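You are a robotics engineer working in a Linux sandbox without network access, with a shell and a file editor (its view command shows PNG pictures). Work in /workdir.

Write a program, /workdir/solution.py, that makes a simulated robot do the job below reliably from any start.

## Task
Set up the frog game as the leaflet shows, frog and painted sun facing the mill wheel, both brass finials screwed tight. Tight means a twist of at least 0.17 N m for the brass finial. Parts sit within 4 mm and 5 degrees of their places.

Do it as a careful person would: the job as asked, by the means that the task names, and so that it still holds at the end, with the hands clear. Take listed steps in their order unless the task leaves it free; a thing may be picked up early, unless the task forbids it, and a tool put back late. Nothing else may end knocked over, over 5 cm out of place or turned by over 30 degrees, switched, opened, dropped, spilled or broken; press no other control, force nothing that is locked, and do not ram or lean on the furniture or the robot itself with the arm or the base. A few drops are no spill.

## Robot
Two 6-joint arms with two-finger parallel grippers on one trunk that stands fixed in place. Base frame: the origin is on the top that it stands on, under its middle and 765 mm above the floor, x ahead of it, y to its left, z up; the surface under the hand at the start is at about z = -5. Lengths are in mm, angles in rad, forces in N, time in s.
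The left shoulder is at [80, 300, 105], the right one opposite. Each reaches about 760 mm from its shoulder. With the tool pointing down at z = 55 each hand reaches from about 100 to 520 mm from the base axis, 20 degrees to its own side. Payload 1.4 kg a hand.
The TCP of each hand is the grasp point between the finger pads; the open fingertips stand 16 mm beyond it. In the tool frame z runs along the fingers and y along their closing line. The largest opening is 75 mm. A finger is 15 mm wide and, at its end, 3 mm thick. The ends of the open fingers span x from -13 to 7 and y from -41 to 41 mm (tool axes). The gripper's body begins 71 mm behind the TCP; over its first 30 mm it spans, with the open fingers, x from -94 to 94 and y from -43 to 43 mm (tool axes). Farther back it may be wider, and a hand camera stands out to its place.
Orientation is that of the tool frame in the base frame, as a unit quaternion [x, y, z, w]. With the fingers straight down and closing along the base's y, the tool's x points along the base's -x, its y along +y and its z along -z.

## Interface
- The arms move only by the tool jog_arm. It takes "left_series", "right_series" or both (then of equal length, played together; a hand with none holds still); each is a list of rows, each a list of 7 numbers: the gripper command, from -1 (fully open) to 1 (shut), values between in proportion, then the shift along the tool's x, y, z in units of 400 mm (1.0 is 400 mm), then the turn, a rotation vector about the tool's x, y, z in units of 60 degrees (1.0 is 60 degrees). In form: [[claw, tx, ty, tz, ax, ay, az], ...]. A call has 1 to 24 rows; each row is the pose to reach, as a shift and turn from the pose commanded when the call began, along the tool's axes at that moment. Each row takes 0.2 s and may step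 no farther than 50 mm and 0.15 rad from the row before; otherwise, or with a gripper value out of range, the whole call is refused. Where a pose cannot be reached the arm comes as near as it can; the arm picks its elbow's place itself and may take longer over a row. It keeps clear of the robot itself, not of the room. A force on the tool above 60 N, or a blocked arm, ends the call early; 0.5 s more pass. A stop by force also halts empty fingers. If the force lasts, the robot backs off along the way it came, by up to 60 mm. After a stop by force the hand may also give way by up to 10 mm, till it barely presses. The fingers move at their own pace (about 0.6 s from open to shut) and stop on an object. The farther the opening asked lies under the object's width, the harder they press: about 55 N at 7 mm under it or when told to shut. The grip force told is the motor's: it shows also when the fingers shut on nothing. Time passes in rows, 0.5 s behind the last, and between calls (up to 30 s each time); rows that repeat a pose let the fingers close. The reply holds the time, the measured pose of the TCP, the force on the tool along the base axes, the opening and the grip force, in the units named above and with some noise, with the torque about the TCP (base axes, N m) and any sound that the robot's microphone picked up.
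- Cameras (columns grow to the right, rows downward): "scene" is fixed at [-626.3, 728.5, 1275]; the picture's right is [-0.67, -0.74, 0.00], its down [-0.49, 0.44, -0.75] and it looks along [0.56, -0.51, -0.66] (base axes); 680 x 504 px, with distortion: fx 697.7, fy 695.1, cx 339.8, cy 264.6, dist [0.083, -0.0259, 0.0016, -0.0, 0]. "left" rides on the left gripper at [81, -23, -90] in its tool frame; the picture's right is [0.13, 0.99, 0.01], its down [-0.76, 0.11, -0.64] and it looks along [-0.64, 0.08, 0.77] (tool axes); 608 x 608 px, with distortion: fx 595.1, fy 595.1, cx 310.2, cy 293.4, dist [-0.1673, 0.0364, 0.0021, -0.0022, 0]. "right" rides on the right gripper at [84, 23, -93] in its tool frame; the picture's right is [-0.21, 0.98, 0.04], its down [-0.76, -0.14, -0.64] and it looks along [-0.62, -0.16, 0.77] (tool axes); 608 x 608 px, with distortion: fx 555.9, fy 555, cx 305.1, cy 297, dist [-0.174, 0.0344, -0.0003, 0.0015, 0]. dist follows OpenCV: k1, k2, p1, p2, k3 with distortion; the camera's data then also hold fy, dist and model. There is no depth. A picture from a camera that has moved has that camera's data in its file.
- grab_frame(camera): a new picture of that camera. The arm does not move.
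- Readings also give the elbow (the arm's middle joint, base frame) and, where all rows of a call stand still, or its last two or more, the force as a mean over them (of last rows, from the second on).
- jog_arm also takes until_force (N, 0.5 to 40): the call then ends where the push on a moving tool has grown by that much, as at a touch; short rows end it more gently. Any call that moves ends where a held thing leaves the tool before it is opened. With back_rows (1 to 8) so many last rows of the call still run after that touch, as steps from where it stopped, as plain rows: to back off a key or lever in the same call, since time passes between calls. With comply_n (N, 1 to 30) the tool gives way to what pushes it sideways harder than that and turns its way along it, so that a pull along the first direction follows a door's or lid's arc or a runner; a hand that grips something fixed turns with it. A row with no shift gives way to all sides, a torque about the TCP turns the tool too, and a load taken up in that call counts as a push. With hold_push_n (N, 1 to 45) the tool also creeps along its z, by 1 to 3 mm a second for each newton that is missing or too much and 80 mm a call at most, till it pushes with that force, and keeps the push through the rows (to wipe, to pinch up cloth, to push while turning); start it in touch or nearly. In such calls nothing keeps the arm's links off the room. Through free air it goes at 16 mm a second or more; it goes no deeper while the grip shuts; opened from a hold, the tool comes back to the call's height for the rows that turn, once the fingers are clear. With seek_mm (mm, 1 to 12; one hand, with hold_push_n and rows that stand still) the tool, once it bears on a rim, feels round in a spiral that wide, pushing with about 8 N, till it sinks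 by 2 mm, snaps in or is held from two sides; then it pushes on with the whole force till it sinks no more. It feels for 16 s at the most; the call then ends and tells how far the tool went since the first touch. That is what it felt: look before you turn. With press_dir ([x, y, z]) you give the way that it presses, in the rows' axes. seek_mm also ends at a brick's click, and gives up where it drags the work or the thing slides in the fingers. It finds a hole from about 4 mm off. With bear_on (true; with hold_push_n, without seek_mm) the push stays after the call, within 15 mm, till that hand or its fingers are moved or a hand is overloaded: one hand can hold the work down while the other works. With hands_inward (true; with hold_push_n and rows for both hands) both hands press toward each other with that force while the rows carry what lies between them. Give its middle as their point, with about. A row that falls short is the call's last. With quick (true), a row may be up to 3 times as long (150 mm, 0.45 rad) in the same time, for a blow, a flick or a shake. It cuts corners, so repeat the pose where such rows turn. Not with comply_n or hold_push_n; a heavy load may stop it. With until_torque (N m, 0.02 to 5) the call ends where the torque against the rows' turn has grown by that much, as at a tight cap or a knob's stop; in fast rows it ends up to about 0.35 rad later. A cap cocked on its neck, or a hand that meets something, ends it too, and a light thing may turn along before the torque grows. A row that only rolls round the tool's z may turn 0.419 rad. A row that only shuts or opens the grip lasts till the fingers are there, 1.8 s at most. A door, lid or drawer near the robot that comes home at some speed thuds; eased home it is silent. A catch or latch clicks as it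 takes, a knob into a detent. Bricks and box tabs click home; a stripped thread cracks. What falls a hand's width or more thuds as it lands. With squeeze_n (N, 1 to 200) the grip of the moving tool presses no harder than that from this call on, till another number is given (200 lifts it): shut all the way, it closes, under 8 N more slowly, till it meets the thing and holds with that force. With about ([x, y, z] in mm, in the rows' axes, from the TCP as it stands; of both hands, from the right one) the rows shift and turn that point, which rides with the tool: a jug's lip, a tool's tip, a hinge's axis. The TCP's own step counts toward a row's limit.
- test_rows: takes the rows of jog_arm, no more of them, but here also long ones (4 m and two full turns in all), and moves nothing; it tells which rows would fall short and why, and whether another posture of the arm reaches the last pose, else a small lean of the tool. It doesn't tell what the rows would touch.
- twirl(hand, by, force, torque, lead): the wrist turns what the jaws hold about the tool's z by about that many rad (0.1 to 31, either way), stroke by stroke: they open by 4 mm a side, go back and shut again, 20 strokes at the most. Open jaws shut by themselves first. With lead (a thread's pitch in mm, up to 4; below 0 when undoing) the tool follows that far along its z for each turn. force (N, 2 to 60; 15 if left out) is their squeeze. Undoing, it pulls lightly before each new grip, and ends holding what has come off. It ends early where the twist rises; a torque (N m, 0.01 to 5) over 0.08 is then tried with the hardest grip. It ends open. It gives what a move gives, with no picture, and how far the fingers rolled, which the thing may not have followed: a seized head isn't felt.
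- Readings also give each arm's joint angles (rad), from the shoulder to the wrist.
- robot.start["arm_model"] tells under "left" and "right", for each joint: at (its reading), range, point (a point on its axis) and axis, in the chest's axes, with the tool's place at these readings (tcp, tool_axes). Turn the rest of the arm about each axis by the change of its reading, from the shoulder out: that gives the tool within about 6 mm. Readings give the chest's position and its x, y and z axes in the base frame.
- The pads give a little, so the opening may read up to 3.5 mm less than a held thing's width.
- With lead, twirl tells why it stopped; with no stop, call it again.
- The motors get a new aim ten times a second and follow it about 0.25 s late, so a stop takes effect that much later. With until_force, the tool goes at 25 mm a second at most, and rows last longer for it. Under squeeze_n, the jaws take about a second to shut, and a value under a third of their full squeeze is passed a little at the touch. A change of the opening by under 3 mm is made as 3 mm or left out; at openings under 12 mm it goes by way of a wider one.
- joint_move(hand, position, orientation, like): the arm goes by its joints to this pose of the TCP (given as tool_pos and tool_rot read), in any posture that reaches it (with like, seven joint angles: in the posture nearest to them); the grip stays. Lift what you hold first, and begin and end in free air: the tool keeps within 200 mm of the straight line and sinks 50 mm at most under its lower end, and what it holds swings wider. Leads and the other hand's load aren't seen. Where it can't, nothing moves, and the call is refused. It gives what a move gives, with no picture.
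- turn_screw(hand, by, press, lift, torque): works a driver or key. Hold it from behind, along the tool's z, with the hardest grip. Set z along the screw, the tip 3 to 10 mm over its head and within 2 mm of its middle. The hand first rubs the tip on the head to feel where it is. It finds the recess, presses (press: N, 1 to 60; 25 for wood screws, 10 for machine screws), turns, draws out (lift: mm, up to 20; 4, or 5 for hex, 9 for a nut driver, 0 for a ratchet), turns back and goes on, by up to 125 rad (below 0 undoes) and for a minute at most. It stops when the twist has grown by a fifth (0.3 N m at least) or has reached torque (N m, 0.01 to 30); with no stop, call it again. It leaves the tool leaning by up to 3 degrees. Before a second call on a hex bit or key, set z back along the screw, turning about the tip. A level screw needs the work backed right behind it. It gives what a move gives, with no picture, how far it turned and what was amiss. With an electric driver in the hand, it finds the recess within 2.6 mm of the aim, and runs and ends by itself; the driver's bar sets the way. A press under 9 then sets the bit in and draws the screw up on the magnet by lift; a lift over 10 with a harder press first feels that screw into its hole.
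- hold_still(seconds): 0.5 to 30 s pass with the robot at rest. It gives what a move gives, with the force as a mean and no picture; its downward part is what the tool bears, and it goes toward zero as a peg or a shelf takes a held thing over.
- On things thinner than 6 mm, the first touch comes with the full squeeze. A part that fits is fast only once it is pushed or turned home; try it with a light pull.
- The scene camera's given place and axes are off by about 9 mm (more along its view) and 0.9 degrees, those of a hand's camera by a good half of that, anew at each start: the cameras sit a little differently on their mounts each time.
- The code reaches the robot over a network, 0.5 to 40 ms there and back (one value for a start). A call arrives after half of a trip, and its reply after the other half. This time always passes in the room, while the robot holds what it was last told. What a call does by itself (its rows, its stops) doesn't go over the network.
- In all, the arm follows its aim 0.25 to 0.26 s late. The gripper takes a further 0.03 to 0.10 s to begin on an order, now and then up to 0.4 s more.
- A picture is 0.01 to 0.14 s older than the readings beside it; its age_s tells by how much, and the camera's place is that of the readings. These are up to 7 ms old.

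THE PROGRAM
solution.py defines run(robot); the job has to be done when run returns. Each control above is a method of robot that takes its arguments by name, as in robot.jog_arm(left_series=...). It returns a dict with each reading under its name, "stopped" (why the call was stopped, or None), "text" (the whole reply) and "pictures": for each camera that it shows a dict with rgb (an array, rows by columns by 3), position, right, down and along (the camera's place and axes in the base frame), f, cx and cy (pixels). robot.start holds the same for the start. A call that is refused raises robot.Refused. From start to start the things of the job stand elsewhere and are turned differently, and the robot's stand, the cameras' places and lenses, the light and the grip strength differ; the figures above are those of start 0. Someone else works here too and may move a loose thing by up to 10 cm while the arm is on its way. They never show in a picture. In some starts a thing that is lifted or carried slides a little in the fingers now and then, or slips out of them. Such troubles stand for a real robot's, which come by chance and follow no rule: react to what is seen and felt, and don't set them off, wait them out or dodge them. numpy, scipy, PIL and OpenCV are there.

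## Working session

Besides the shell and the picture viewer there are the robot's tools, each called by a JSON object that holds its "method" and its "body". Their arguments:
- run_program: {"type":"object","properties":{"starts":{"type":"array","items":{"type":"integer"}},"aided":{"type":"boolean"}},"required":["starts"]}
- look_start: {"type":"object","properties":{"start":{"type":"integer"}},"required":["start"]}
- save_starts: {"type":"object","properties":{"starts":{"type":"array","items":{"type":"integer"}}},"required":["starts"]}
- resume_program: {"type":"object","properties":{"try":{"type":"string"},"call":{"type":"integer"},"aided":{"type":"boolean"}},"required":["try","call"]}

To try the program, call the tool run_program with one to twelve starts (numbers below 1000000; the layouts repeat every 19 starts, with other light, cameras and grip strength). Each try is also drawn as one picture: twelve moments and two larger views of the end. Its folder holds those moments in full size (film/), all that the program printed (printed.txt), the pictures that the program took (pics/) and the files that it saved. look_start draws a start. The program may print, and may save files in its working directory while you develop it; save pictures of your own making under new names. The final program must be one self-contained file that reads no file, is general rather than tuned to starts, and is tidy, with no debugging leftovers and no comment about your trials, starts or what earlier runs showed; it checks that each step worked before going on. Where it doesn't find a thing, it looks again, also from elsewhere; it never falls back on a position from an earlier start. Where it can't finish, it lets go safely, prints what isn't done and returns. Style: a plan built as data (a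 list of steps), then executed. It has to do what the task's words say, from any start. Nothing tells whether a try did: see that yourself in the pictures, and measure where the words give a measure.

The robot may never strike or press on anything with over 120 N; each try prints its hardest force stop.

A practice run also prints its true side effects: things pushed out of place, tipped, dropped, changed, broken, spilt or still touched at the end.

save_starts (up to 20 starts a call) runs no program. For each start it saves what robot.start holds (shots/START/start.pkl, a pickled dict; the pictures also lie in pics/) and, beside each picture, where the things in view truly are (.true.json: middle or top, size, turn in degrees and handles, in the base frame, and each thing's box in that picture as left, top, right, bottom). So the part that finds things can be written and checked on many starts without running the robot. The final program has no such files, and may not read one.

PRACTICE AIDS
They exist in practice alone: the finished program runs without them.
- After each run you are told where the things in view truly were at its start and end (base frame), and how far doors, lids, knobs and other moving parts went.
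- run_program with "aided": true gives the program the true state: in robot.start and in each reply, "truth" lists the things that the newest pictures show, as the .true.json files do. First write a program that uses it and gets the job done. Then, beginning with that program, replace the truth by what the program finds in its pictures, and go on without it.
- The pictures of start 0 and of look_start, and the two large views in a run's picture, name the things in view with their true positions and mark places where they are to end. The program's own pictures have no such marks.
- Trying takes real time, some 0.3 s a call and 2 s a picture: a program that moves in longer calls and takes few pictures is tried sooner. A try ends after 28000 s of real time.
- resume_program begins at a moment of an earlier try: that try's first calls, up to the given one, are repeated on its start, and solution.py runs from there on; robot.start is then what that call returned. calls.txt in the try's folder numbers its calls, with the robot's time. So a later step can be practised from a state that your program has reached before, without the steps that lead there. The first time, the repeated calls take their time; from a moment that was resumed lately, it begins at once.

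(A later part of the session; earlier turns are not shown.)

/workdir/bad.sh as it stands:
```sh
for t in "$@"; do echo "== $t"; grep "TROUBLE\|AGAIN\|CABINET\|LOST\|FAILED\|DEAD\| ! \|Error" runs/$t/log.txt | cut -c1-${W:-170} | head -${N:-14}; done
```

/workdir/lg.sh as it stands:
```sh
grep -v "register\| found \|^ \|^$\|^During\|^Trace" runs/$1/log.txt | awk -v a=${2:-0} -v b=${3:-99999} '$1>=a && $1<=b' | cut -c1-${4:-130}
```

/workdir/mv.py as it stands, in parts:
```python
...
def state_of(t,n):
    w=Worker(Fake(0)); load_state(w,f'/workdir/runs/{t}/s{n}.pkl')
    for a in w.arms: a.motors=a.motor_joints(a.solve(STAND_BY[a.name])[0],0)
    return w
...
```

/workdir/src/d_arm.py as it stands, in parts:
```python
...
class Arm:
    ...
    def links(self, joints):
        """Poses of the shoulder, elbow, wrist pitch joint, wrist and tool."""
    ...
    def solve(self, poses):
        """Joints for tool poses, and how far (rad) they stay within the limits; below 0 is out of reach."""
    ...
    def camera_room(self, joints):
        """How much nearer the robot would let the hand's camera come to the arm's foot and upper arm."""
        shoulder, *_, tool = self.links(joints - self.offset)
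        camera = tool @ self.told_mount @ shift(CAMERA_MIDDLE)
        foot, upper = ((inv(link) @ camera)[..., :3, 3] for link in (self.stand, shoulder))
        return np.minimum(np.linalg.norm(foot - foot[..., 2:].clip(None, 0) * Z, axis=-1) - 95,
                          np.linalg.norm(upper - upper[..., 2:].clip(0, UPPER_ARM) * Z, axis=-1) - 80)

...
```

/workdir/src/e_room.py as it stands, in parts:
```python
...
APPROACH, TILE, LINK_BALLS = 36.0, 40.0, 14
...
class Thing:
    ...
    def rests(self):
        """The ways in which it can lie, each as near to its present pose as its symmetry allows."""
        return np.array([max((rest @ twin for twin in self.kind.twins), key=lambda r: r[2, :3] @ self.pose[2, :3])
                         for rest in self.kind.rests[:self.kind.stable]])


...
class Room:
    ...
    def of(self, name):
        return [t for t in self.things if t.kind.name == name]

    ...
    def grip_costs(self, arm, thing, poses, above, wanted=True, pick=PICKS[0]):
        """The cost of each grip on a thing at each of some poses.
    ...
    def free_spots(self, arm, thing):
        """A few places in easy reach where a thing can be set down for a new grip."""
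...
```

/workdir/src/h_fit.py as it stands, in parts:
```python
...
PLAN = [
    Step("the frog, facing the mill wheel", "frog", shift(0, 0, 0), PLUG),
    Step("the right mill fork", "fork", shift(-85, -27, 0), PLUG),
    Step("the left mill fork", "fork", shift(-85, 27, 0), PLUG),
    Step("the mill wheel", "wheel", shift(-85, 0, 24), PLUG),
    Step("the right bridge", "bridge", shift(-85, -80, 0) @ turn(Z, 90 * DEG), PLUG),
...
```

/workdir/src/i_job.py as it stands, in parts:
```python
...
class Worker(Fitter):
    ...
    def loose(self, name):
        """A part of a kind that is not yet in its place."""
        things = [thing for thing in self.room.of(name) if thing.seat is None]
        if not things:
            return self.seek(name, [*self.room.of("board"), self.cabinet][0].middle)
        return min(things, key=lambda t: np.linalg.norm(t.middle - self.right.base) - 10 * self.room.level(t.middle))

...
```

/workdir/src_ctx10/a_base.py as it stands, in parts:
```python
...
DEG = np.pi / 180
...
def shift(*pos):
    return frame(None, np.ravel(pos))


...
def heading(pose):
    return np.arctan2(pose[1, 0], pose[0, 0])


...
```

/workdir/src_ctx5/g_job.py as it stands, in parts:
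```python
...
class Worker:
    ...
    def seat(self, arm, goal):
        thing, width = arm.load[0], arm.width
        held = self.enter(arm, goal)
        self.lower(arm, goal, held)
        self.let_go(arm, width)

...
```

```bash
cd /workdir && cat src/g_scout.py; sed -n 1,18p src/d_arm.py
```

```text
# ---------------------------------------------------------------- moving and looking

STAND_BY = {"left": shift(150, 470, 260) @ tool_rot(1.1, 0.7), "right": shift(200, -290, 260) @ tool_rot(0.1, 0.7)}


class Scout:
    """Moves the arms about the room, and finds out with their cameras where things are."""

    def __init__(self, robot):
        self.robot = robot
        self.right, self.left = self.arms = Arm(robot, "right"), Arm(robot, "left")
        self.room = Room(self.arms)
        self.cabinet = None

    # ------------------------------------------------------------ moving

    def travel(self, arm, joints):
        """Takes an arm to a row of joints.  Where it is stopped, it goes back and tries another way."""
        arm.droop, dead_ends = np.zeros(6), []
        for margin in (18.0, 7.0, 12.0, 5.0):
            path = self.room.route(arm, joints, margin, dead_ends)
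            if path is not None:
                arm.follow(path, 30.0 if arm.load else 45.0, 3)
                if not arm.cut_short:
                    return
                dead_ends.append(arm.joints)
                way = np.vstack([np.linspace(a, b, 30) for a, b in zip(path, path[1:])])
                way = way[effort(way, arm.joints).argmin()::-1]
                trace('DEAD END', arm.name, arm.joints, joints)
                arm.follow(way[np.maximum.accumulate(effort(way, way[0])) < 0.5], 30.0)
        raise Trouble(f"the {arm.name} arm finds no way")

    def travel_to(self, arm, tool):
        joints, room = arm.solve(tool)
        if room < -0.01:
            raise Trouble(f"a place is out of the {arm.name} arm's reach")
        self.travel(arm, joints)

    def visit(self, arm, options, costs):
        """Goes to the cheapest of several rows of joints that the arm finds a way to."""
        for k in np.argsort(costs)[:6]:
            try:
                self.travel(arm, options[k])
                return k
            except Trouble:
                continue
        raise Trouble(f"the {arm.name} arm finds no place to look from")

    def stand_by(self, arm):
        if gap(arm.tool, STAND_BY[arm.name])[0] > 20:
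            self.travel_to(arm, STAND_BY[arm.name])

    def draw_in(self, arm):
        """Brings the hand in toward its own shoulder, level, since something may hang over it; then raises it."""
        out = (arm.tool[:3, 3] - arm.base) * [1, 1, 0]
        arm.glide([shift(190 * unit(out) - out + 8 * Z) @ arm.tool], 25.0)
        self.stand_by(arm)

    # ------------------------------------------------------------ pictures

    def picture(self, arm):
        view = arm.picture()
        view.screens += [(solid, other.tool, 3.0) for other in self.arms if other is not arm
                         for solid in (gripper_solid(round(other.width)), other.camera_solid)]
        keep_view(view)
        return view

    def look(self, arm, point, distance, before=(), skip=(), steep=0.5):
        """Takes a picture of a point, from a side unlike those of the views `before`."""
        options, costs = [], []
        for farther, flatter, cost in ((1, 1, 0), (1.35, 1, 0.4), (1.8, 1, 1), (0.75, 1, 2), (1, 0.6, 2.5)):
            joints, sides, hidden = self.room.vantages(arm, point, distance * farther, skip, steep * flatter)
            cost += 0.3 * effort(joints, arm.joints) + 5 * hidden + 3 * stretch(joints)
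            for view in before:
                cost += 3 * np.exp(-(np.linalg.norm(sides - unit(view.pose[:3, 3] - point), axis=1) / 0.7) ** 2)
            options.append(joints)
            costs.append(cost)
        self.visit(arm, np.vstack(options), np.concatenate(costs))
        return self.picture(arm)

    def survey(self, spots, distance, times=3.0):
        """Takes pictures till each of the spots has shown from several sides."""
        arm, room = self.right, self.room
        spots = room.random.permutation(spots) + 15 * Z
        arm.grip(OPEN_WIDTH)
        options = np.array([q for spot in spots[:45] for q in room.vantages(arm, spot, distance, steep=0.6)[0][::3]])
        if not len(options):
            return []
        eyes, lens = arm.forward(options) @ arm.mount, self.picture(arm)
        sides = eyes[:, None, :3, 3] - spots
        uv = lens.pixels(-sides @ eyes[:, :3, :3])
        shown = lens.inside(uv, 40) & (sample(lens.open_map(), uv) > 0.95)
        shown &= (np.linalg.norm(sides, axis=2) < 1.4 * distance) & (unit(sides)[..., 2] > 0.5)
        sides, fresh, wanted, views = unit(sides), np.ones(shown.shape), np.full(len(spots), times), []
        while len(views) < 20:
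            gains = (shown * fresh) @ wanted.clip(0) ** 1.5
            if gains.max() < min(8, len(spots) / 40):
                break
            k = self.visit(arm, options, 0.12 * effort(options, arm.joints) - np.log(gains + 1e-3))
            views.append(self.picture(arm))
            wanted -= shown[k] * fresh[k]
            fresh = np.where(shown[k], np.minimum(fresh, np.linalg.norm(sides - sides[k], axis=2) / 0.5), fresh)
        trace('survey', len(views), len(options), np.histogram(wanted, [-99, 0.5, 1.5, 2.5, 4])[0])
        return views

    # ------------------------------------------------------------ the cabinet

    def register(self, view, rough=False):
        """Finds the cabinet in a view.  Gives whether it was found."""
        cabinet, eye = self.cabinet.pose, view.pose[:3, 3]
        seen = inv(view.pose) @ cabinet

        def bare(placed):
            points = apply(placed, CABINET_EDGES[0])
            shown = unit(eye - points)[:, 2] > 0.13
            things = [(t.kind.solid, t.pose if t.seat is None else placed @ t.seat, 0) for t in self.room.things[1:]]
            for solid, pose, _ in view.screens + things:
                shown[shown] = ~solid.hides(apply(inv(pose), points[shown]), apply(inv(pose), eye), 1.5)
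            return shown

        if rough:
            fits = [fit_cabinet(view, s, (10, 6, 4, 3, 2, 2), (30.0, 0.1), bare(view.pose @ s))
                    for s in guess_cabinet(view, seen) + [seen]]
        else:
            edges, ticks = bare(cabinet), range(-14, 15, 7)
            fits = [fit_cabinet(view, seen, reaches, (2.5, 0.5 * DEG), edges) for reaches in ((14, 9, 5, 3, 2, 2), (5, 3, 2))]
            _, agree, shown = max(fits, key=lambda f: f[1])
            if agree < 0.8 * shown:
                wider = [fit_cabinet(view, shift(off) @ seen, (10, 6, 4, 3, 2, 2), (8.0, 0.6 * DEG), edges)
                         for off in block(ticks, ticks, [0])]
                fits += [fit for fit in wider if fit[1] > 1.2 * agree]
        seen, agree, shown = max(fits, key=lambda f: f[1])
        trace('    register', view.arm.name, rough, int(agree), shown, (inv(cabinet) @ view.pose @ seen)[:3, 3])
        if agree > (120 if rough else 50) and agree > (0.35 if rough else 0.5) * shown:
            view.on_cabinet = inv(seen)
        return view.on_cabinet is not None

    def find_cabinet(self):
        """Looks over the table, first where the scene camera shows green, till the cabinet's top shows."""
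        arm, level = self.right, CABINET_HEIGHT - 5
        hint = green_patch(View(self.robot.start["pictures"]["scene"]), level)
        ahead = [np.array([arm.base[0] + 360, arm.base[1] + aside, level]) for aside in (0, 150, -150, 300)]
        views = []
        for point in ahead if hint is None else [hint, hint] + ahead:
            views.append(self.look(arm, point, min(380, np.linalg.norm((point - arm.base)[:2])), views[-1:]))
            middle = green_patch(views[-1], level)
            self.cabinet = Thing(KINDS["cabinet"], shift(point if middle is None else middle))
            if self.register(views[-1], rough=True):
                seen = views[-1].pose @ inv(views[-1].on_cabinet)
                self.cabinet.pose = shift(*seen[:2, 3], level) @ turn(Z, heading(seen))
                self.room.things = [self.cabinet]
                return views[-1]
        raise Trouble("the cabinet is not to be seen")

    def views_of_cabinet(self, arm, count):
        """Pictures of the cabinet from postures as unlike each other as can be."""
        middle, views = self.cabinet.pose[:3, 3], []
        options = np.vstack([self.room.vantages(arm, middle + [dx, dy, 0], far, [self.cabinet], 0.42)[0]
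                             for dx, dy, far in ((0, 0, 230), (-30, 0, 330), (0, 40 * arm.side, 420))])
        for _ in range(count):
            apart = cdist(options, [v.joints for v in views]).min(1) if views else 0
            self.visit(arm, options, 0.35 * effort(options, arm.joints) + 2 * stretch(options) - apart)
            views.append(self.picture(arm))
            self.register(views[-1], rough=True)
        sight_fingers(arm, views)
        self.stand_by(arm)
        return views

    def calibrate(self):
        """Finds the cabinet, and learns the arms' errors from many views of it."""
        room = self.room
        for arm in self.arms:
            self.draw_in(arm)
        for _ in range(3):
            room.keep_out(np.eye(4), UNSEEN_TABLE)
            views = [self.find_cabinet()]
            room.keep_out(shift(self.cabinet.pose[:3, 3]), UNSEEN_ROUND_CABINET)
            views += self.views_of_cabinet(self.left, 9) + self.views_of_cabinet(self.right, 14)
            calibrate(self.arms, views, self.cabinet)
            views = [view for view in views if self.register(view, rough=True)]
            misses = calibrate(self.arms, views, self.cabinet)
            room.table = self.cabinet.pose[2, 3] - CABINET_HEIGHT
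            trace('calibrated', len(views), np.median(misses), misses.max())
            if max(misses[0], misses[-1], 2 * np.median(misses)) < 3 and len(views) > 14:
                return
        raise Trouble("the views of the cabinet don't agree")

    def watch(self, arm, point, distance, before=(), steep=0.3):
        """Sets a hand to look at a point in the cabinet's frame, such that the cabinet is found in its view."""
        tried = list(before)
        for farther in (1, 1, 1.3, 1.5):
            view = self.look(arm, apply(self.cabinet.pose, point), distance * farther, tried, [self.cabinet], steep)
            if self.register(view) or self.register(view, rough=True):
                return view
            tried.append(view)
            point = 0.6 * point
        raise Trouble("the cabinet is not to be seen")

    def move_cabinet(self, views, least):
        """Takes the cabinet, with all that is fitted to it, to where the views show it, if that is `least` mm away in all."""
        seen, was = [view.pose @ inv(view.on_cabinet) for view in views], self.cabinet.pose
        doubts = least + 25 * stretch(np.array([view.joints for view in views]))
        trace('  cabinet', *[gap(pose, was) for pose in seen], doubts)
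        if any(np.hypot(*np.multiply(gap(pose, was), (1, 150))) < doubt for pose, doubt in zip(seen, doubts)):
            return False
        mean = np.average(seen, 0, doubts ** -2)
        self.cabinet.pose = shift(*mean[:2, 3], was[2, 3]) @ turn(Z, heading(mean))
        trace('CABINET', gap(self.cabinet.pose, was))
        for thing in self.room.things:
            if thing.seat is not None:
                thing.pose = self.cabinet.pose @ thing.seat
        return True

    def follow_cabinet(self):
        self.stand_by(self.left)
        self.move_cabinet([self.watch(self.right, -30 * X, 330, steep=0.7)], 2.5)

    def anchor(self, view, mark=None):
        """Places a view's camera by the cabinet, or else by a thing on it.  Gives whether either showed."""
        if view.on_cabinet is not None or self.register(view):
            moved = self.cabinet.pose @ view.on_cabinet @ inv(view.pose)
        elif mark:
            fit = fit_solid([view], mark.kind.solid, mark.pose, lying_doubt(mark.kind, mark.pose, 2.5, 0.2),
                            self.room.screens(mark.middle, [mark]), (16, 11, 7, 4, 3, 2, 2), 0.05)
            trace('    mark', view.arm.name, fit.score, fit.shown, fit.pose[:3, 3] - mark.pose[:3, 3])
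            if fit.weight < 0.45:
                return False
            moved = mark.pose @ inv(fit.pose)
        else:
            return False
        view.pose = moved @ view.pose
        view.screens[0] = (view.screens[0][0], moved @ view.screens[0][1], 1.0)
        return True

    # ------------------------------------------------------------ the parts

    def take_stock(self):
        """Finds the things on the table, looking again if one is missing."""
        room, views = self.room, []
        for distance in (380, 330):
            views += self.survey(room.spots(), distance, 2.0)
            if Finder(room, views).find_fixtures():
                break
        unseen = [box for box, name in zip(UNSEEN_ROUND_CABINET[1:], ("rack", "leaflet")) if not room.of(name)]
        room.keep_out(self.cabinet.pose, UNSEEN_ROUND_CABINET[:1] + unseen)
        spots = room.spots(*[arg for board in room.of("board") for arg in (board.middle, 310)])
        for distance, least in ((310, 0.56), (260, 0.5)):
            views += self.survey(spots, distance)
            if Finder(room, views).find_parts(spots, least):
                break
        room.keep_out(self.cabinet.pose, BEHIND_CABINET + unseen)

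    def seek(self, name, near):
        """Looks for a part in ever wider circles round a point."""
        self.stand_by(self.left)
        views = []
        for radius, distance, least in ((150, 280, 0.55), (330, 320, 0.52), (np.inf, 300, 0.46)):
            spots = self.room.spots(near, radius)
            views += self.survey(spots, distance)
            thing = views and Finder(self.room, views).find_part(name, spots, least)
            if thing:
                self.room.haunts = []
                return thing
        raise Trouble(f"a {name} is not to be found")

    def examine(self, thing):
        """Finds a part's exact pose in close views from several sides."""
        kind, views, on_cabinet = thing.kind, [], self.room.level(thing.middle) > self.room.table + 30
        self.stand_by(self.left)
        if on_cabinet:
            place = inv(self.cabinet.pose) @ thing.pose
            self.follow_cabinet()
            thing.pose = self.cabinet.pose @ place
        for _ in range(3):
            views.append(self.look(self.right, thing.middle, 150 + 1.2 * kind.solid.radius, views, [thing]))
            self.right.set_width(OPEN_WIDTH)
        wobbles = [0.2 if on_cabinet and self.anchor(view) else 0.7 for view in views]
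        screens, doubt = self.room.screens(thing.middle, [thing]), lying_doubt(kind, thing.pose, 3, 4)
        poses = [about(thing.middle, turn(Z, k * 4 / kind.solid.radius)) @ thing.pose for k in range(-2, 3)]
        fits = [find_solid(views, kind.solid, poses, 8, doubt, screens, wobbles),
                fit_solid(views, kind.solid, thing.pose, doubt, screens, (12, 8, 5, 3, 2, 2), wobbles)]
        fit = judged(max(fits, key=lambda f: f.weight), kind, views, screens)
        trace(' examine', kind.name, fit.weight, fit.shown, gap(fit.pose, thing.pose), np.abs(fit.slips).max())
        keep_fit(views, kind.name, fit)
        if fit.weight < 0.4 + kind.solid.radius / 900:
            raise Lost(thing, "is not where it was")
        thing.pose = fit.pose

# ---------------------------------------------------------------- the arms

UPPER_ARM, FOREARM, WRIST_LINK = 264.06, np.array([-60.0, 0, 245.0]), 74.0
TCP_FROM_WRIST, CAMERA_MIDDLE = np.array([44.0, 0, 166.25]), -11.0 * Z
LINK_MASSES = (1.4, 1.0, 0.45, 1.1)
FRICTION_LAG = np.array([0.11, 0.17, 0.14, 0.10, 0.15, 0.19]) * DEG
BACKLASH = np.array([0.1, 0.02, 0.02, 0.01, 0.04, 0.02]) * DEG
PLAY_TORQUE = np.array([1, 0.5, 0.5, 0.1, 0.05, 0.03])
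STIFFNESS = np.array([80, 80, 80, 10, 10, 10]) * 1000.0
WIGGLE = np.outer([1, -0.85, 0.7, -0.6, 0.5, -0.4, 0.3, -0.2, 0.1, 0], [0.45, 0.5, -0.5, -0.5, 0.5, 0.5]) * DEG


class Arm:
    """One arm: its kinematics, the errors of its readings, and its moves.

    Joints are counted alike for both arms: yaw, shoulder, elbow, wrist pitch, wrist yaw, roll.
    `motors` are joint angles as read; `joints` are the true ones.  `load` is the thing in the
```

```bash
cd /workdir && N=30 sh bad.sh 053_start90 053_start87 053_start93 053_start92
```

```text
== 053_start90
196 AGAIN the frog has slid in the fingers
198 AGAIN the frog sits too far askew in the fingers
198 AGAIN the frog sits too far askew in the fingers
198 AGAIN the frog sits too far askew in the fingers
198 TROUBLE the frog sits too far askew in the fingers
228 AGAIN the frog has slid in the fingers
230 AGAIN the frog sits too far askew in the fingers
230 AGAIN the frog sits too far askew in the fingers
230 AGAIN the frog sits too far askew in the fingers
230 TROUBLE the frog sits too far askew in the fingers
494 ! None ["right hand out of reach, approached as far as the arm can: row 18 (row 18: the arm would meet the robot's body; short by 15.0 mm and 0.0 rad)"]
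494 DEAD END right [2.1 -0.4 2.6 1.0 0.5 -1.5] [2.1 -0.4 2.6 0.9 0.5 -1.5]
495 TROUBLE the right arm finds no way
504 ! None ["right hand out of reach, approached as far as the arm can: row 14 (row 14: the arm would meet the robot's body; short by 4.0 mm and 0.052 rad)"]
504 DEAD END right [2.1 -0.5 2.6 1.0 0.5 -1.5] [2.1 -0.4 2.6 0.9 0.5 -1.5]
505 TROUBLE the right arm finds no way
676 FAILED 4 the right arm finds no way
== 053_start87
168 TROUBLE the frog has moved
177 LOST the frog is not where it was
244 AGAIN the frog has slid in the fingers
307 ! stopped in row 4 (right hand): the held thing left the tool; the commanded pose is now the []
307 AGAIN the fork has slipped out of the fingers
307 LOST the fork has slipped out of the fingers
338 TROUBLE the fork can't be gripped where it is
346 TROUBLE the fork can't be gripped where it is
355 TROUBLE the fork can't be gripped where it is
362 TROUBLE the fork can't be gripped where it is
370 TROUBLE the fork can't be gripped where it is
376 TROUBLE the fork can't be gripped where it is
383 TROUBLE the fork can't be gripped where it is
392 TROUBLE the fork can't be gripped where it is
399 TROUBLE the fork can't be gripped where it is
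408 TROUBLE the fork can't be gripped where it is
414 TROUBLE the fork can't be gripped where it is
414 FAILED 1 the fork can't be gripped where it is
== 053_start93
382 TROUBLE a frog is not to be found
661 TROUBLE the fingers missed the wheel
747 AGAIN the bridge has slid in the fingers
810 LOST the bridge is not where it was
939 TROUBLE a bridge is not to be found
1060 TROUBLE a bridge is not to be found
1337 ! stopped in row 20 (right hand): the held thing left the tool; the commanded pose is now th []
1406 CABINET (6.96 0.00)
1406 AGAIN the cabinet has moved
1530 AGAIN the fence finds no way into its seat
2028 CABINET (1.88 0.01)
== 053_start92
224 AGAIN the fork has slid in the fingers
276 AGAIN the fork finds no way into its seat
330 AGAIN the fork finds no way into its seat
378 AGAIN the fork finds no way into its seat
378 TROUBLE the fork finds no way into its seat
644 AGAIN the bridge has slid in the fingers
```

```bash
cd /workdir && sh lg.sh 053_start90 440 690 150 | grep -v "^[0-9]* *locate" | head -90; cat mv.py | head -70
```

```text
449  examine bridge 0.71 768.73 (1.13 0.01) 2.11
449  move None 4.99 0 the left bridge
453  take bridge 11 0.84 231.08 [0.5 0.3 -0.3]
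455   shut 12.20 [-0.3 0.5 -2.0]
456   lift 0 [-0.3 1.0 -3.3]
457   weight 0.48 12.20
462   set down [-0.3 -0.5 1.4]
472  examine bridge 0.73 840.97 (4.19 0.15) 3.02
472  move None 5.03 0 the left bridge
476  take bridge 11 0.81 270.49 [-0.5 -0.2 -0.3]
478   shut 10.30 [-0.2 0.1 -0.5]
479   lift 0 [-1.1 -1.2 -1.1]
480   weight 0.98 10.30
483   set down [0.1 0.7 -0.4]
493  examine bridge 0.72 840.89 (0.65 0.03) 2.31
493  move 1 2.04 0 the left bridge
494 ! None ["right hand out of reach, approached as far as the arm can: row 18 (row 18: the arm would meet the robot's body; short by 15.0 mm and 0.0 
494 DEAD END right [2.1 -0.4 2.6 1.0 0.5 -1.5] [2.1 -0.4 2.6 0.9 0.5 -1.5]
495 TROUBLE the right arm finds no way
503  examine bridge 0.72 859.01 (0.07 0.00) 1.17
503  move 1 4.03 0 the left bridge
504 ! None ["right hand out of reach, approached as far as the arm can: row 14 (row 14: the arm would meet the robot's body; short by 4.0 mm and 0.052
504 DEAD END right [2.1 -0.5 2.6 1.0 0.5 -1.5] [2.1 -0.4 2.6 0.9 0.5 -1.5]
505 TROUBLE the right arm finds no way
514  examine bridge 0.71 852.15 (0.29 0.00) 2.66
514  move None 5.05 0 the left bridge
518  take bridge 11 0.84 255.89 [-0.8 -0.4 0.1]
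520   shut 12.50 [0.1 0.6 -0.3]
521   lift 0 [-0.7 -0.6 -1.5]
522   weight 0.48 12.50
525   set down [0.2 0.2 -0.1]
536  examine bridge 0.76 803.36 (5.28 0.16) 1.27
536  move None 5.02 0 the left bridge
539  take bridge 11 0.82 270.70 [0.0 -0.4 -0.2]
541   shut 10.30 [0.6 0.4 -0.2]
542   lift 0 [-0.3 -0.5 -1.0]
543   weight 0.36 10.30
546   set down [0.2 -0.3 -0.3]
557  examine bridge 0.73 865.61 (1.06 0.03) 0.80
557  move None 5.02 0 the left bridge
560  take bridge 11 0.84 252.49 [0.2 -0.2 0.1]
562   shut 12.50 [0.1 0.4 -0.3]
563   lift 0 [-0.8 -1.3 -0.4]
564   weight 0.43 12.50
567   set down [-0.3 -1.3 -0.4]
577  examine bridge 0.73 843.61 (4.75 0.15) 2.84
577  move None 5.04 0 the left bridge
581  take bridge 11 0.82 270.80 [-0.4 -0.2 -0.2]
583   shut 10.30 [-0.3 -0.1 -1.0]
584   lift 0 [-0.6 -0.5 0.5]
585   weight 0.23 10.30
588   set down [0.4 -0.3 -0.4]
598  examine bridge 0.73 819.80 (1.20 0.03) 1.73
598  move None 5.03 0 the left bridge
602  take bridge 11 0.84 252.39 [-0.4 -0.2 0.0]
604   shut 12.50 [0.5 0.0 -0.9]
605   lift 0 [-0.5 -0.7 -1.1]
606   weight 0.22 12.50
609   set down [-1.3 2.9 4.0]
619  examine bridge 0.72 847.33 (4.78 0.12) 2.44
619  move None 5.03 0 the left bridge
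623  take bridge 11 0.79 273.85 [-0.6 -0.5 -0.3]
625   shut 10.30 [-0.5 0.4 -0.8]
626   lift 0 [0.6 -0.0 -0.9]
627   weight 0.34 10.30
630   set down [0.6 0.2 0.1]
640  examine bridge 0.74 855.05 (0.94 0.04) 1.71
640  move None 5.05 0 the left bridge
644  take bridge 11 0.85 252.62 [-0.6 -0.2 -0.2]
646   shut 12.50 [-0.3 -0.5 -0.9]
647   lift 0 [-1.1 -1.4 -0.5]
648   weight 0.12 12.50
651   set down [0.2 -0.1 0.6]
662  examine bridge 0.76 796.52 (6.20 0.13) 1.08
662  move None 5.02 0 the left bridge
666  take bridge 11 0.82 271.07 [0.1 -0.3 -0.1]
668   shut 10.30 [0.2 -0.7 -0.5]
669   lift 0 [-0.7 -0.5 -0.8]
670   weight 0 10.30
673   set down [0.6 0.2 -0.3]
676 FAILED 4 the right arm finds no way
676 ## end
from mfit import *
@functools.cache
def files(t):
    F=sorted(glob.glob(f'/workdir/runs/{t}/pics/*.png'),key=lambda f:int(f.split('/')[-1].split('_')[0])); F=[f for f in F if '/000_' not in f]
    return dict(zip([r[1] for r in records(t) if r[0]=='view'][::-1],F[::-1]))
@functools.cache
def records(t):
    f=open(f'/workdir/runs/{t}/meta.pkl','rb'); out=[]
    while True:
        try: out.append(pickle.load(f))
        except Exception: return out
w0=Worker(Fake(0)); CAMS=dict(left=w0.right.camera_solid,right=w0.left.camera_solid)
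def view_of(t,d):
    v=View.__new__(View); v.__dict__.update(d); v.cache={}; v.arm=type('A',(),dict(name=d['hand']))
    v.rgb=cv2.imread(files(t)[d['n']])[...,::-1].copy()
    v.screens=[([gripper_solid(round(d['width'])),gripper_solid(round((d.get('widths') or [30])[0])),CAMS[d['hand']]][k],T,1.0+2*(k>0)) for k,T in enumerate(d['tools'])]; return v
def views_of(t,a,b): return [view_of(t,r[2]) for r in records(t) if r[0]=='view' and a<=r[1]<=b]
def state_of(t,n):
    w=Worker(Fake(0)); load_state(w,f'/workdir/runs/{t}/s{n}.pkl')
    for a in w.arms: a.motors=a.motor_joints(a.solve(STAND_BY[a.name])[0],0)
    return w
if __name__=='__main__':
    t=sys.argv[1]; size=int(sys.argv[2]); ims=[]; RR=records(t)
    for n in sys.argv[3:]:
        if n[0]=='v': ims+=[upright(v,size) for v in views_of(t,*[int(x) for x in (n[1:].split('-')*2)[:2]])]; continue
        _,_,D,name,pose,slips,score,things=[r for r in RR if r[0]=='fit' and r[1]==int(n)][-1]; S=KINDS[name].solid
        ims+=[draw(view_of(t,d),S,pose,S.radius*1.3+8,size,sl) for d,sl in zip(D,slips)]
    sheet(ims,min(len(ims),1500//size))
```

```bash
cd /workdir && ls runs/053_start90 | head -40; cat t75.py; cat t60.py | head -30; sh lg.sh 053_start90 395 440 150 | grep -v "^[0-9]* *locate" | head -30
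```

```text
calls.txt
film
film.png
log.txt
meta.pkl
pics
printed.txt
s150.pkl
s188.pkl
s220.pkl
s254.pkl
s299.pkl
s316.pkl
s342.pkl
s360.pkl
s390.pkl
s408.pkl
s437.pkl
s676.pkl
solution.py
from mv import *
for t,n in (('050_start61',529),('050_start71',486),('051_start80',None),('051_start90',None)):
    if n is None: n=int([l for l in open(f'runs/{t}/log.txt') if '## step 4' in l][0].split()[0])
    w=state_of(t,n); room=w.room; R=w.right; cab=w.cabinet.pose; txt=''
    for st in PLAN[4:6]:
        th=w.loose('bridge'); txt+=' |'
        try:
            for hop in range(6):
                m,aim,_=w.choose(st,th,[]); txt+="V"*(aim is not st)
                a=np.arccos(-(th.pose@m.grip)[2,2])/DEG; b=np.arccos(-(m.pose@m.grip)[2,2])/DEG
                txt+='[%d %.0f/%.0f %s%.1f]'%(m.width,a,b,'p%.1f '%m.pick.cost if m.pick.cost else '',m.cost); th.pose=m.pose
                if m.goal is not None and aim is st: break
        except Trouble as e: txt+='XX'
        th.pose=cab@st.seat; th.seat=st.seat
    print(t,txt)
from mv import *
import os
def states(t): return sorted(int(f[1:-4]) for f in os.listdir('runs/'+t) if f[0]=='s' and f.endswith('.pkl'))
def bare_of(w,view,placed):
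    eye=view.pose[:3,3]
    points, shown = apply(placed, CABINET_EDGES[0]), np.ones(len(CABINET_EDGES[0]), bool)
    things = [(t.kind.solid, t.pose if t.seat is None else placed @ t.seat, 0) for t in w.room.things[1:]]
    for solid, pose, _ in view.screens + things:
        shown[shown] = ~solid.hides(apply(inv(pose), points[shown]), apply(inv(pose), eye), 1.5)
    return shown
if __name__=='__main__':
  for t in sys.argv[1:]:
    S=states(t); cur=None; lastq=None; tot=0
    for l in open(f'runs/{t}/log.txt'):
        p=l.split()
        if len(p)>5 and p[1]=='register' and p[3]=='False':
            n,ag,sh=int(p[0]),int(p[4]),int(p[5]); tot+=1
            if sh<80 or ag>.7*sh: continue
            V=[v for v in views_of(t,n-8,n) if v.arm.name==p[2]]
            if not V: continue
            v=V[-1]
            if lastq is not None and np.abs(v.joints-lastq).max()<.05: continue
            lastq=v.joints; s=max(x for x in S if x<=n)
            if s!=cur: w=state_of(t,s); cur=s
            cab=w.cabinet.pose; seen=inv(v.pose)@cab; B=bare_of(w,v,cab); t0=time.time()
            fits=[fit_cabinet(v,turn(o,DEG)@seen,(10,6,4,3,2,2),(6,1.2*DEG),B) for o in block((-3,-1.5,0,1.5,3),(-3,-1.5,0,1.5,3),(-2.5,0,2.5))]
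            f=max(fits,key=lambda f:f[1]); D=f[0]@inv(seen)
            print(t[-2:],n,p[2],ag,sh,'->',int(f[1]),f[2],'n',sum(g[1]>.95*f[1] for g in fits),D[:3,3].round(0),(rotvec(D)/DEG).round(1),(inv(cab)@v.pose@f[0])[:3,3].round(0),v.joints.round(1),'%.1fs'%(time.time()-t0))
    print(t,tot)
399  examine wheel 0.63 858.60 (1.43 0.01) 0.92
399  move 17 0.58 0 the mill wheel
404  take wheel 31 0.72 281.50 [-0.7 -0.0 -0.2]
406   shut 30.00 [1.4 -0.5 -0.5]
407   lift 0 [-0.8 0.6 -3.0]
408   weight 0.22 30.00
408 ## held
414   cabinet (1.26 0.00) (0.81 0.00) [6.0 6.0]
423   hover [-0.3 0.5 -0.3] [-0.1 0.3 0.0]
426   hover [0.3 0.1 0.7] [-0.2 0.3 0.1]
430   dip [0.7 -0.2 -5.3]
432   lowered 1 [1.4 -0.5 -0.4] [-0.1 -0.2 -0.2]
437  sits wheel rl 0.65 433 True [0.3 -0.2 -0.5] [-0.0 0.1 0.5]
437 ## step 4 bridge
```

View /workdir/runs/053_start90/film.png

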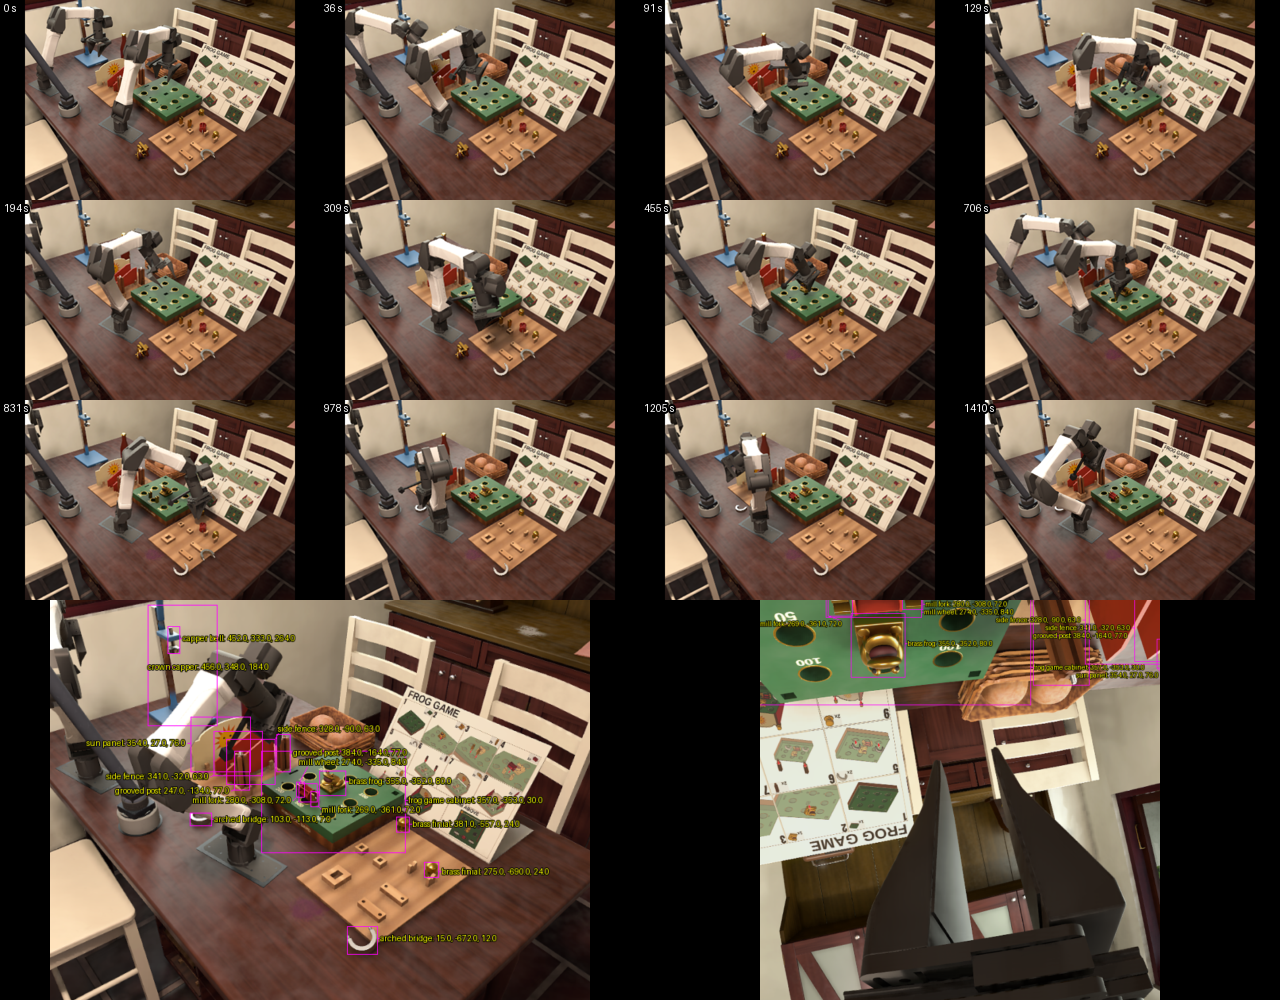

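```bash
cd /workdir && cat > t76.py <<'E'
from mv import *
w=state_of('053_start90',437); room=w.room; R=w.right; cab=w.cabinet.pose
th=w.loose('bridge'); kind=th.kind
print(cab[:3,3],heading(cab)/DEG,th.middle,[t.middle for t in room.of('bridge')])
print(np.array(room.free_spots(R,th)).round(0))
for st in PLAN[4:6]:
    goals=np.array([cab@st.seat@t for t in kind.twins])
    last=room.grip_costs(R,th,goals,[kind.rise]); print(st.words,np.isfinite(last).sum())
    stops=room.stops(R,th,th.rests[:1],10); costs=room.grip_costs(R,th,stops,[20])
    tot=(costs+last.min(0)+kind.costs); on=tot.min(1).reshape(-1,18)
    for k,row in enumerate(on):
        j=k*18+row.argmin(); g=tot[j].argmin(); T=stops[j]@kind.grips[g]; q=R.solve(T@shift(0,0,-APPROACH))[0]
        print(stops[j][:3,3].round(0),np.sort(row)[:4],kind.widths[g],'pitch %.0f'%(np.arccos(-T[2,2])/DEG),q.round(2),R.camera_room(q).round(0))
for q in ([2.1,-0.4,2.6,0.9,0.5,-1.5],):
    q=np.array(q); L=R.links(q); print([ (l[:3,3]-R.base).round(0) for l in L], (L[-1]@R.mount)[:3,3]-R.base)
E
python3 t76.py; grep -n "^494\|^504" -A1 runs/053_start90/calls.txt | cut -c1-300
```

```text
[ 363.8  -345.69   61.72] -11.155426267678347 [ 162.56 -710.23   15.59] [array([ 162.56, -710.23,   15.59]), array([  28.1 , -672.43,   12.23])]
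[[ 124.  -13.   -0.]
 [ 104. -111.   -0.]
 [ 143.   85.   -0.]
 [ 317. -581.    7.]
 [ 324. -134.    7.]
 [ 222.  -32.    7.]
 [ 191. -189.   -0.]
 [  45.  105.   -0.]
 [ 191. -291.   -0.]
 [ 457.  -79.    7.]
 [ 552. -322.   -0.]
 [ 172. -389.   -0.]
 [ 533. -420.   -0.]
 [ 513. -518.   -0.]
 [ 494. -616.   -0.]
 [ 475. -714.   -0.]]
the right bridge 74
[124. -25.   8.] [inf inf inf inf] 16 pitch 90 [ 1.93  1.32  1.17  2.2   0.68 -1.59] 177.0
[ 104. -124.    8.] [inf inf inf inf] 16 pitch 90 [ 2.1   1.1   1.71  1.88  0.52 -1.59] 175.0
[143.  73.   8.] [inf inf inf inf] 16 pitch 90 [ 1.83  1.74  0.24  2.71  0.79 -1.6 ] 187.0
[ 317. -594.   15.] [inf inf inf inf] 16 pitch 90 [-1.31  1.05  2.83 -2.28 -0.79  1.54] 113.0
[ 324. -146.   15.] [inf inf inf inf] 16 pitch 90 [ 1.34  0.98  2.03  1.65  1.28 -1.64] 196.0
[222. -45.  15.] [inf inf inf inf] 16 pitch 90 [ 1.69  1.17  1.49  2.02  0.92 -1.6 ] 192.0
[ 191. -202.    8.] [inf inf inf inf] 16 pitch 90 [ 1.93  0.95  2.24  1.5   0.68 -1.59] 162.0
[45. 92.  8.] [inf inf inf inf] 16 pitch 90 [ 1.99  1.72  0.24  2.73  0.62 -1.59] 170.0
[ 191. -304.    8.] [inf inf inf inf] 16 pitch 90 [ 2.24  0.95  2.6   1.15  0.38 -1.59] 89.0
[457. -91.  15.] [inf inf inf inf] 16 pitch 90 [ 1.01  0.83  2.23 -1.03  1.53  2.02] 309.0
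the left bridge 122
[124. -25.   8.] [inf inf inf inf] 16 pitch 90 [ 1.93  1.32  1.17  2.2   0.68 -1.59] 177.0
[ 115. -105.    8.] [1.95 7.32  inf  inf] 58 pitch 30 [ 2.14 -0.43  2.65  0.94  0.51 -1.52] 105.0
[143.  73.   8.] [inf inf inf inf] 16 pitch 90 [ 1.83  1.74  0.24  2.71  0.79 -1.6 ] 187.0
[ 317. -594.   15.] [inf inf inf inf] 16 pitch 90 [-1.31  1.05  2.83 -2.28 -0.79  1.54] 113.0
[ 324. -146.   15.] [inf inf inf inf] 16 pitch 90 [ 1.34  0.98  2.03  1.65  1.28 -1.64] 196.0
[222. -45.  15.] [inf inf inf inf] 16 pitch 90 [ 1.69  1.17  1.49  2.02  0.92 -1.6 ] 192.0
[ 199. -199.    8.] [2.76  inf  inf  inf] 58 pitch 30 [ 1.37  0.04  2.32  1.13  0.38 -0.84] 57.0
[ 33. 102.   8.] [2.4 inf inf inf] 58 pitch 30 [ 1.29  0.84  1.14  1.42 -0.48  1.05] 169.0
[ 195. -303.    8.] [9.11  inf  inf  inf] 58 pitch 30 [ 1.03 -0.18  2.53  1.14  0.38 -0.83] 34.0
[457. -91.  15.] [inf inf inf inf] 16 pitch 90 [ 1.01  0.83  2.23 -1.03  1.53  2.02] 309.0
[array([-11.,  17.,   0.]), array([ 36., -71., 245.]), array([-80., 130., 146.]), array([-80., 133.,  72.]), array([ 24., 194., -51.])] [ 58.55 192.24  76.26]
494:494 1038.4 s jog_arm
495-495 1040.1 s jog_arm
--
504:504 1066.4 s jog_arm
505-505 1068.1 s jog_arm
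```

```bash
cd /workdir && sh lg.sh 053_start93 90 440 150 | grep -v "^[0-9]* *locate" | head -50; grep " found " runs/053_start93/log.txt | cut -c1-150 | head -60
```

```text
107 survey 16 358 [257.0 39.0 71.0 0.0]
160 survey 20 467 [242.0 71.0 54.0 0.0]
211 survey 20 869 [109.0 121.0 104.0 33.0]
261 survey 20 580 [38.0 117.0 147.0 65.0]
261 ## step 0 frog
286 survey 10 776 [44.0 0.0 0.0 0.0]
336 survey 20 778 [125.0 18.0 10.0 15.0]
382 survey 20 782 [79.0 140.0 105.0 43.0]
382 TROUBLE a frog is not to be found
406 survey 10 776 [44.0 0.0 0.0 0.0]
107 found rack 0.84 [367.9 45.8 12.9]
107 found post 0.86 [280.0 -27.4 72.0]
107 found post 0.83 [417.0 -57.6 72.4]
107 found fence 0.86 [361.0 16.0 58.8]
107 found fence 0.73 [373.8 74.8 54.6]
107 found panel 0.76 [386.7 132.4 72.2]
107 found leaflet 0.91 [630.8 -493.0 129.4]
211 found bridge 0.81 [156.8 -637.8 5.9]
211 found bridge 0.80 [488.8 -530.8 10.0]
211 found finial 0.67 [427.9 -483.1 16.2]
211 found finial 0.67 [383.0 -542.8 16.2]
211 found fork 0.66 [340.1 -501.4 23.4]
211 found fork 0.62 [358.3 -462.4 22.8]
261 found wheel 0.61 [421.7 -646.5 17.9]
504 found frog 0.59 [228.9 -429.2 35.3]
1085 found bridge 0.57 [217.6 -557.8 12.5]
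```

```bash
cd /workdir && cat src/f_find.py
```

```text
# ---------------------------------------------------------------- finding things

BEARERS = ("cabinet", "board", "rack")
PARTS = {"panel": 1, "fence": 2, "post": 2, "wheel": 1, "frog": 1, "bridge": 2, "finial": 2, "fork": 2}
BEHIND_BOARD = block((170, 210, 250), (-240, -200, -160), [0])


def spread(mm, degrees):
    return np.diag(np.r_[np.broadcast_to(mm, 3), np.broadcast_to(degrees, 3) * DEG])


def spread_about(axes, doubt):
    """A doubt that holds along and about `axes`, which is a pose in the thing's own frame."""
    rot = axes[:3, :3]
    return np.block([[rot, np.cross(axes[:3, 3], rot.T).T], [np.zeros((3, 3)), rot]]) @ doubt


def lying_doubt(kind, pose, mm, degrees):
    """A doubt along the room's axes, about the middle of a thing."""
    return spread_about(inv(pose) @ shift(apply(pose, kind.solid.middle)), spread(mm, degrees))


def ways_to_lie(kind, yaws=None):
    """Poses on the ground at the origin, turned in steps that move the outline by a few mm."""
    poses = []
    for rest in kind.rests:
        reach = np.linalg.norm(apply(rest, kind.solid.corners)[:, :2], axis=1).max()
        alike = sum((rest @ twin @ inv(rest))[2, 2] > 0.999 for twin in kind.twins)
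        low, high = yaws or (0, 2 * np.pi / alike)
        poses += [turn(Z, yaw) @ rest for yaw in np.linspace(low, high, int((high - low) * reach / 8) + 2)[:-1]]
    return np.array(poses)


def overlap(one, other):
    """How deep two things would lie in each other."""
    return -min(b.kind.solid.distance(apply(inv(b.pose) @ a.pose, a.kind.core)).min()
                for a, b in ((one, other), (other, one)))


def likeness(colours, kind):
    """1 for colours that are those of a kind, down to 0 for those far from it."""
    red, green, blue = np.moveaxis(colours + 0.01, -1, 0)
    return np.clip(2 - np.hypot(green / red - kind.tint[0], blue / red - kind.tint[1]) / kind.tint[2], 0, 1)


def colours_at(views, points, screens):
    """The colours of the points, wherever they show."""
    colours = [np.zeros((0, 3))]
    for view in views:
        uv = view.project(points)
        shown = view.inside(uv)
        for solid, pose, _ in [*screens, *view.screens]:
            shown &= ~solid.hides(apply(inv(pose), points), apply(inv(pose), view.pose[:3, 3]), 1.5)
        colours.append(sample(view.image, uv)[shown])
    return np.vstack(colours)


def judged(fit, kind, views, screens):
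    """A fit with its score marked down where the outline leaves a doubt and the colour is not that of the kind."""
    if fit.weight < 0.72:
        colours = colours_at(views, apply(fit.pose, kind.core), screens)
        fit.score *= 0.5 + 0.5 * likeness(np.median(colours, 0), kind) if len(colours) else 0.5
    return fit


def sun_side(views, pose, screens):
    """Above 0 if the sun is painted on the +y face of a panel at this pose, below 0 if on the other."""
    votes = 0
    for view in views:
        side = unit(apply(inv(pose), view.pose[:3, 3]) - SUN)[1]
        disc = SUN + block(range(-16, 17, 4), [3 * np.sign(side)], range(-12, 21, 4))
        colours = colours_at([view], apply(pose, disc), screens)
        votes += side * np.where(colours[:, 2] < 0.3 * colours[:, 0], 1, -1).sum()
    return votes


class Finder:
    """Finds things by their outlines in a set of views."""

    SCALE = 3

    def __init__(self, room, views):
        self.room, self.views = room, views
        self.clear = [view.open_map()[::self.SCALE, ::self.SCALE].copy() for view in views]
        self.unknown = [clear.copy() for clear in self.clear]
        self.maps = [view.edge_maps(self.SCALE, view.open_map()) for view in views]
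        for thing in room.things:
            self.strike_out(thing)

    def strike_out(self, thing):
        """Takes the edges that a known thing accounts for out of the maps."""
        solid = thing.kind.solid
        for view, maps, unknown in zip(self.views, self.maps, self.unknown):
            _, uv, normal, _ = shown_edges(view, solid, thing.pose, ())
            u, v = np.rint(uv.T / self.SCALE + MAP_BORDER).astype(int)
            for slant, down, right in itertools.product((-1, 0, 1), range(-2, 3), range(-2, 3)):
                cells = (slants(normal) + slant) % SLANTS, v + down, u + right
                maps[cells] = maps[cells].clip(None, 0)
            if len(uv) and thing.kind.name not in BEARERS:
                unknown *= view.open_map([(solid, thing.pose, 0.0)])[::self.SCALE, ::self.SCALE]
                maps[:] = maps * np.pad(unknown, MAP_BORDER)

    def shares(self, spots, radius):
        """For each view and spot, how well the ground round the spot shows."""
        around = radius * 0.5 * block((-1, 0, 1), (-1, 0, 1), (0,)) + 15 * Z
        return np.array([sample(clear, view.project(spots[:, None] + around) / self.SCALE, cv2.BORDER_CONSTANT).mean(1)
                         * self.room.bare(view.pose[:3, 3], spots + 25 * Z)
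                         * np.minimum(1, (300 + 2 * radius) / np.linalg.norm(view.pose[:3, 3] - spots, axis=1))
                         for view, clear in zip(self.views, self.clear)])

    def tinted(self, kind):
        """For each view, a map of what is not yet known and has the colour of a kind."""
        return [cv2.GaussianBlur(likeness(view.image[::self.SCALE, ::self.SCALE], kind) ** 3 * unknown, (0, 0), 2)
                for view, unknown in zip(self.views, self.unknown)]

    def busy(self, kind, spots):
        """The spots, first those where most views show edges in a kind's colour that nothing accounts for."""
        shares, inner = self.shares(spots, 30.0), slice(MAP_BORDER, -MAP_BORDER)
        edges = [sample(cv2.GaussianBlur(maps[:, inner, inner].max(0).clip(0) * (tinted + 0.03), (0, 0), 8),
                        view.project(spots[None] + 15 * Z) / self.SCALE)[0]
                 for view, maps, tinted in zip(self.views, self.maps, self.tinted(kind))]
        return spots[np.argsort(-(shares * np.sqrt(edges)).sum(0) / (shares.sum(0) + 0.7))]

    def search(self, kind, spots, poses, count):
        """The likeliest of the poses, each tried all over the tiles round some spots."""
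        ticks, tinted, found = np.arange(-TILE / 2, TILE / 2, 2.5), self.tinted(kind), []
        core = kind.core[::len(kind.core) // 5 + 1] @ np.swapaxes(poses[:, :3, :3], 1, 2) + poses[:, None, :3, 3]
        tiles = []
        for places in spots[:, None] + block(ticks, ticks, (0,)):
            if kind.name in PARTS:
                places[:, 2] = self.room.level(places)
            high = places[:, 2] > self.room.table + 30
            tiles += [tile for tile in (places[high], places[~high]) if len(tile)]
        middles = np.array([tile.mean(0) for tile in tiles])
        for tile, middle, share in zip(tiles, middles, self.shares(middles, kind.solid.radius).T):
            best, total = [k for k in np.argsort(-share)[:5] if share[k] > 0.2], np.zeros((len(poses), len(tile)))
            for k in best:
                view = self.views[k]
                uv = view.project(middle + core)[:, :, None] + (view.project(tile) - view.project(middle))
                total += sweep(view, self.maps[k], self.SCALE, kind.solid, shift(middle) @ poses, tile - middle)
                total += 0.2 * sample(tinted[k], uv / self.SCALE).mean(1)
            found += [(total[k].max() / (len(best) + 1), shift(tile[total[k].argmax()]) @ poses[k])
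                      for k in np.argsort(-total.max(1))[:3] if len(best) > 1]
        chosen = []
        for _, pose in sorted(found, key=lambda f: -f[0]):
            if len(chosen) < count and not any(far < 10 and angle < 0.3 for far, angle in (gap(pose, p) for p in chosen)):
                chosen.append(pose)
        return chosen

    def refine(self, kind, pose, mm, degrees):
        middle = apply(pose, kind.solid.middle)
        share = self.shares(middle[None] - 15 * Z, kind.solid.radius)[:, 0]
        views = [self.views[k] for k in np.argsort(-share)[:7] if share[k] > 0.15]
        screens = self.room.screens(middle)
        fit = fit_solid(views, kind.solid, pose, lying_doubt(kind, pose, mm, degrees), screens, (12, 8, 5, 3, 2, 2), 0.9)
        return judged(fit, kind, views, screens)

    def adopt(self, name, fits, least):
        """Adds the best of the fits that lies in no known thing to the room.  Gives the new thing, or None."""
        for fit in sorted(fits, key=lambda f: -f.weight):
            thing = Thing(KINDS[name], fit.pose)
            others = [t for t in self.room.things if t.kind.name not in BEARERS]
            if fit.weight > least and all(overlap(thing, other) < 2 for other in others):
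                trace('found', name, fit.weight, thing.middle)
                if name == "panel" and sun_side(self.views, thing.pose, self.room.screens(thing.middle)) < 0:
                    thing.pose = thing.pose @ turn(Z, np.pi)
                self.room.things.append(thing)
                self.strike_out(thing)
                return thing
        return None

    def find_part(self, name, spots, least):
        kind = KINDS[name]
        spots, haunts = self.busy(kind, spots)[:160], [t.pose for t in self.room.haunts if t.kind is kind]
        for first in range(0, len(spots), 40):
            poses = self.search(kind, spots[first:first + 40], ways_to_lie(kind), 10)
            thing = self.adopt(name, [self.refine(kind, pose, 3, 6) for pose in poses + haunts], least)
            if thing:
                return thing
        return None

    def find_fixture(self, kind, spots):
        """Finds a thing that stands on the table, about in line with the cabinet."""
        room = self.room
        ahead = heading(room.of("cabinet")[0].pose)
        spots = np.c_[spots[:, :2], np.full(len(spots), room.table)]
        poses = self.search(kind, spots, ways_to_lie(kind, (ahead - 0.45, ahead + 0.45)), 5)
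        return self.adopt(kind.name, [self.refine(kind, pose, (6, 6, 1.5), (0.2, 0.3, 2)) for pose in poses], 0.45)

    def find_at(self, name, pose):
        """Finds a part that stands at about this pose."""
        kind, middle = KINDS[name], apply(pose, KINDS[name].solid.middle)
        views = [self.views[k] for k in np.argsort(-self.shares(middle[None] - 15 * Z, 60.0)[:, 0])[:6]]
        poses = [pose @ about(kind.solid.middle, turn(Z, yaw * DEG)) for yaw in range(-6, 7, 3)]
        doubt = lying_doubt(kind, pose, 3, 2)
        return self.adopt(name, [find_solid(views, kind.solid, poses, 14, doubt, self.room.screens(middle), 0.9)], 0.4)

    def find_rack(self):
        """Finds the rack with the posts, the fences and the panel in it."""
        rack = self.find_fixture(LADEN_RACK, self.open_ground())
        for name, place in RACK_PLACES if rack else ():
            self.find_at(name, rack.pose @ place)

    def open_ground(self):
        """The spots where a board would lie clear of the known ones."""
        spots = self.room.spots()
        for thing in self.room.things:
            if thing.kind.name in BEARERS:
                spots = spots[(np.abs(apply(inv(thing.pose), spots)[:, :2]) > thing.kind.bounds[0, 1, :2] + [130, 95]).any(1)]
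        return spots

    def find_fixtures(self):
        """Finds the big things that are not yet known.  Gives whether none is missing."""
        room = self.room
        if not room.of("board"):
            self.find_fixture(KINDS["board"], self.open_ground())
        if not room.of("rack"):
            self.find_rack()
        if not room.of("leaflet"):
            self.find_fixture(KINDS["leaflet"], apply(room.of("cabinet")[0].pose, BEHIND_BOARD))
        return all(room.of(name) for name in ("board", "rack", "leaflet"))

    def find_parts(self, spots, least):
        """Finds the parts that are not yet known.  Gives whether none is missing."""
        for name, count in PARTS.items():
            while len(self.room.of(name)) < count and self.find_part(name, spots, least):
                pass
        return all(len(self.room.of(name)) == count for name, count in PARTS.items())
```

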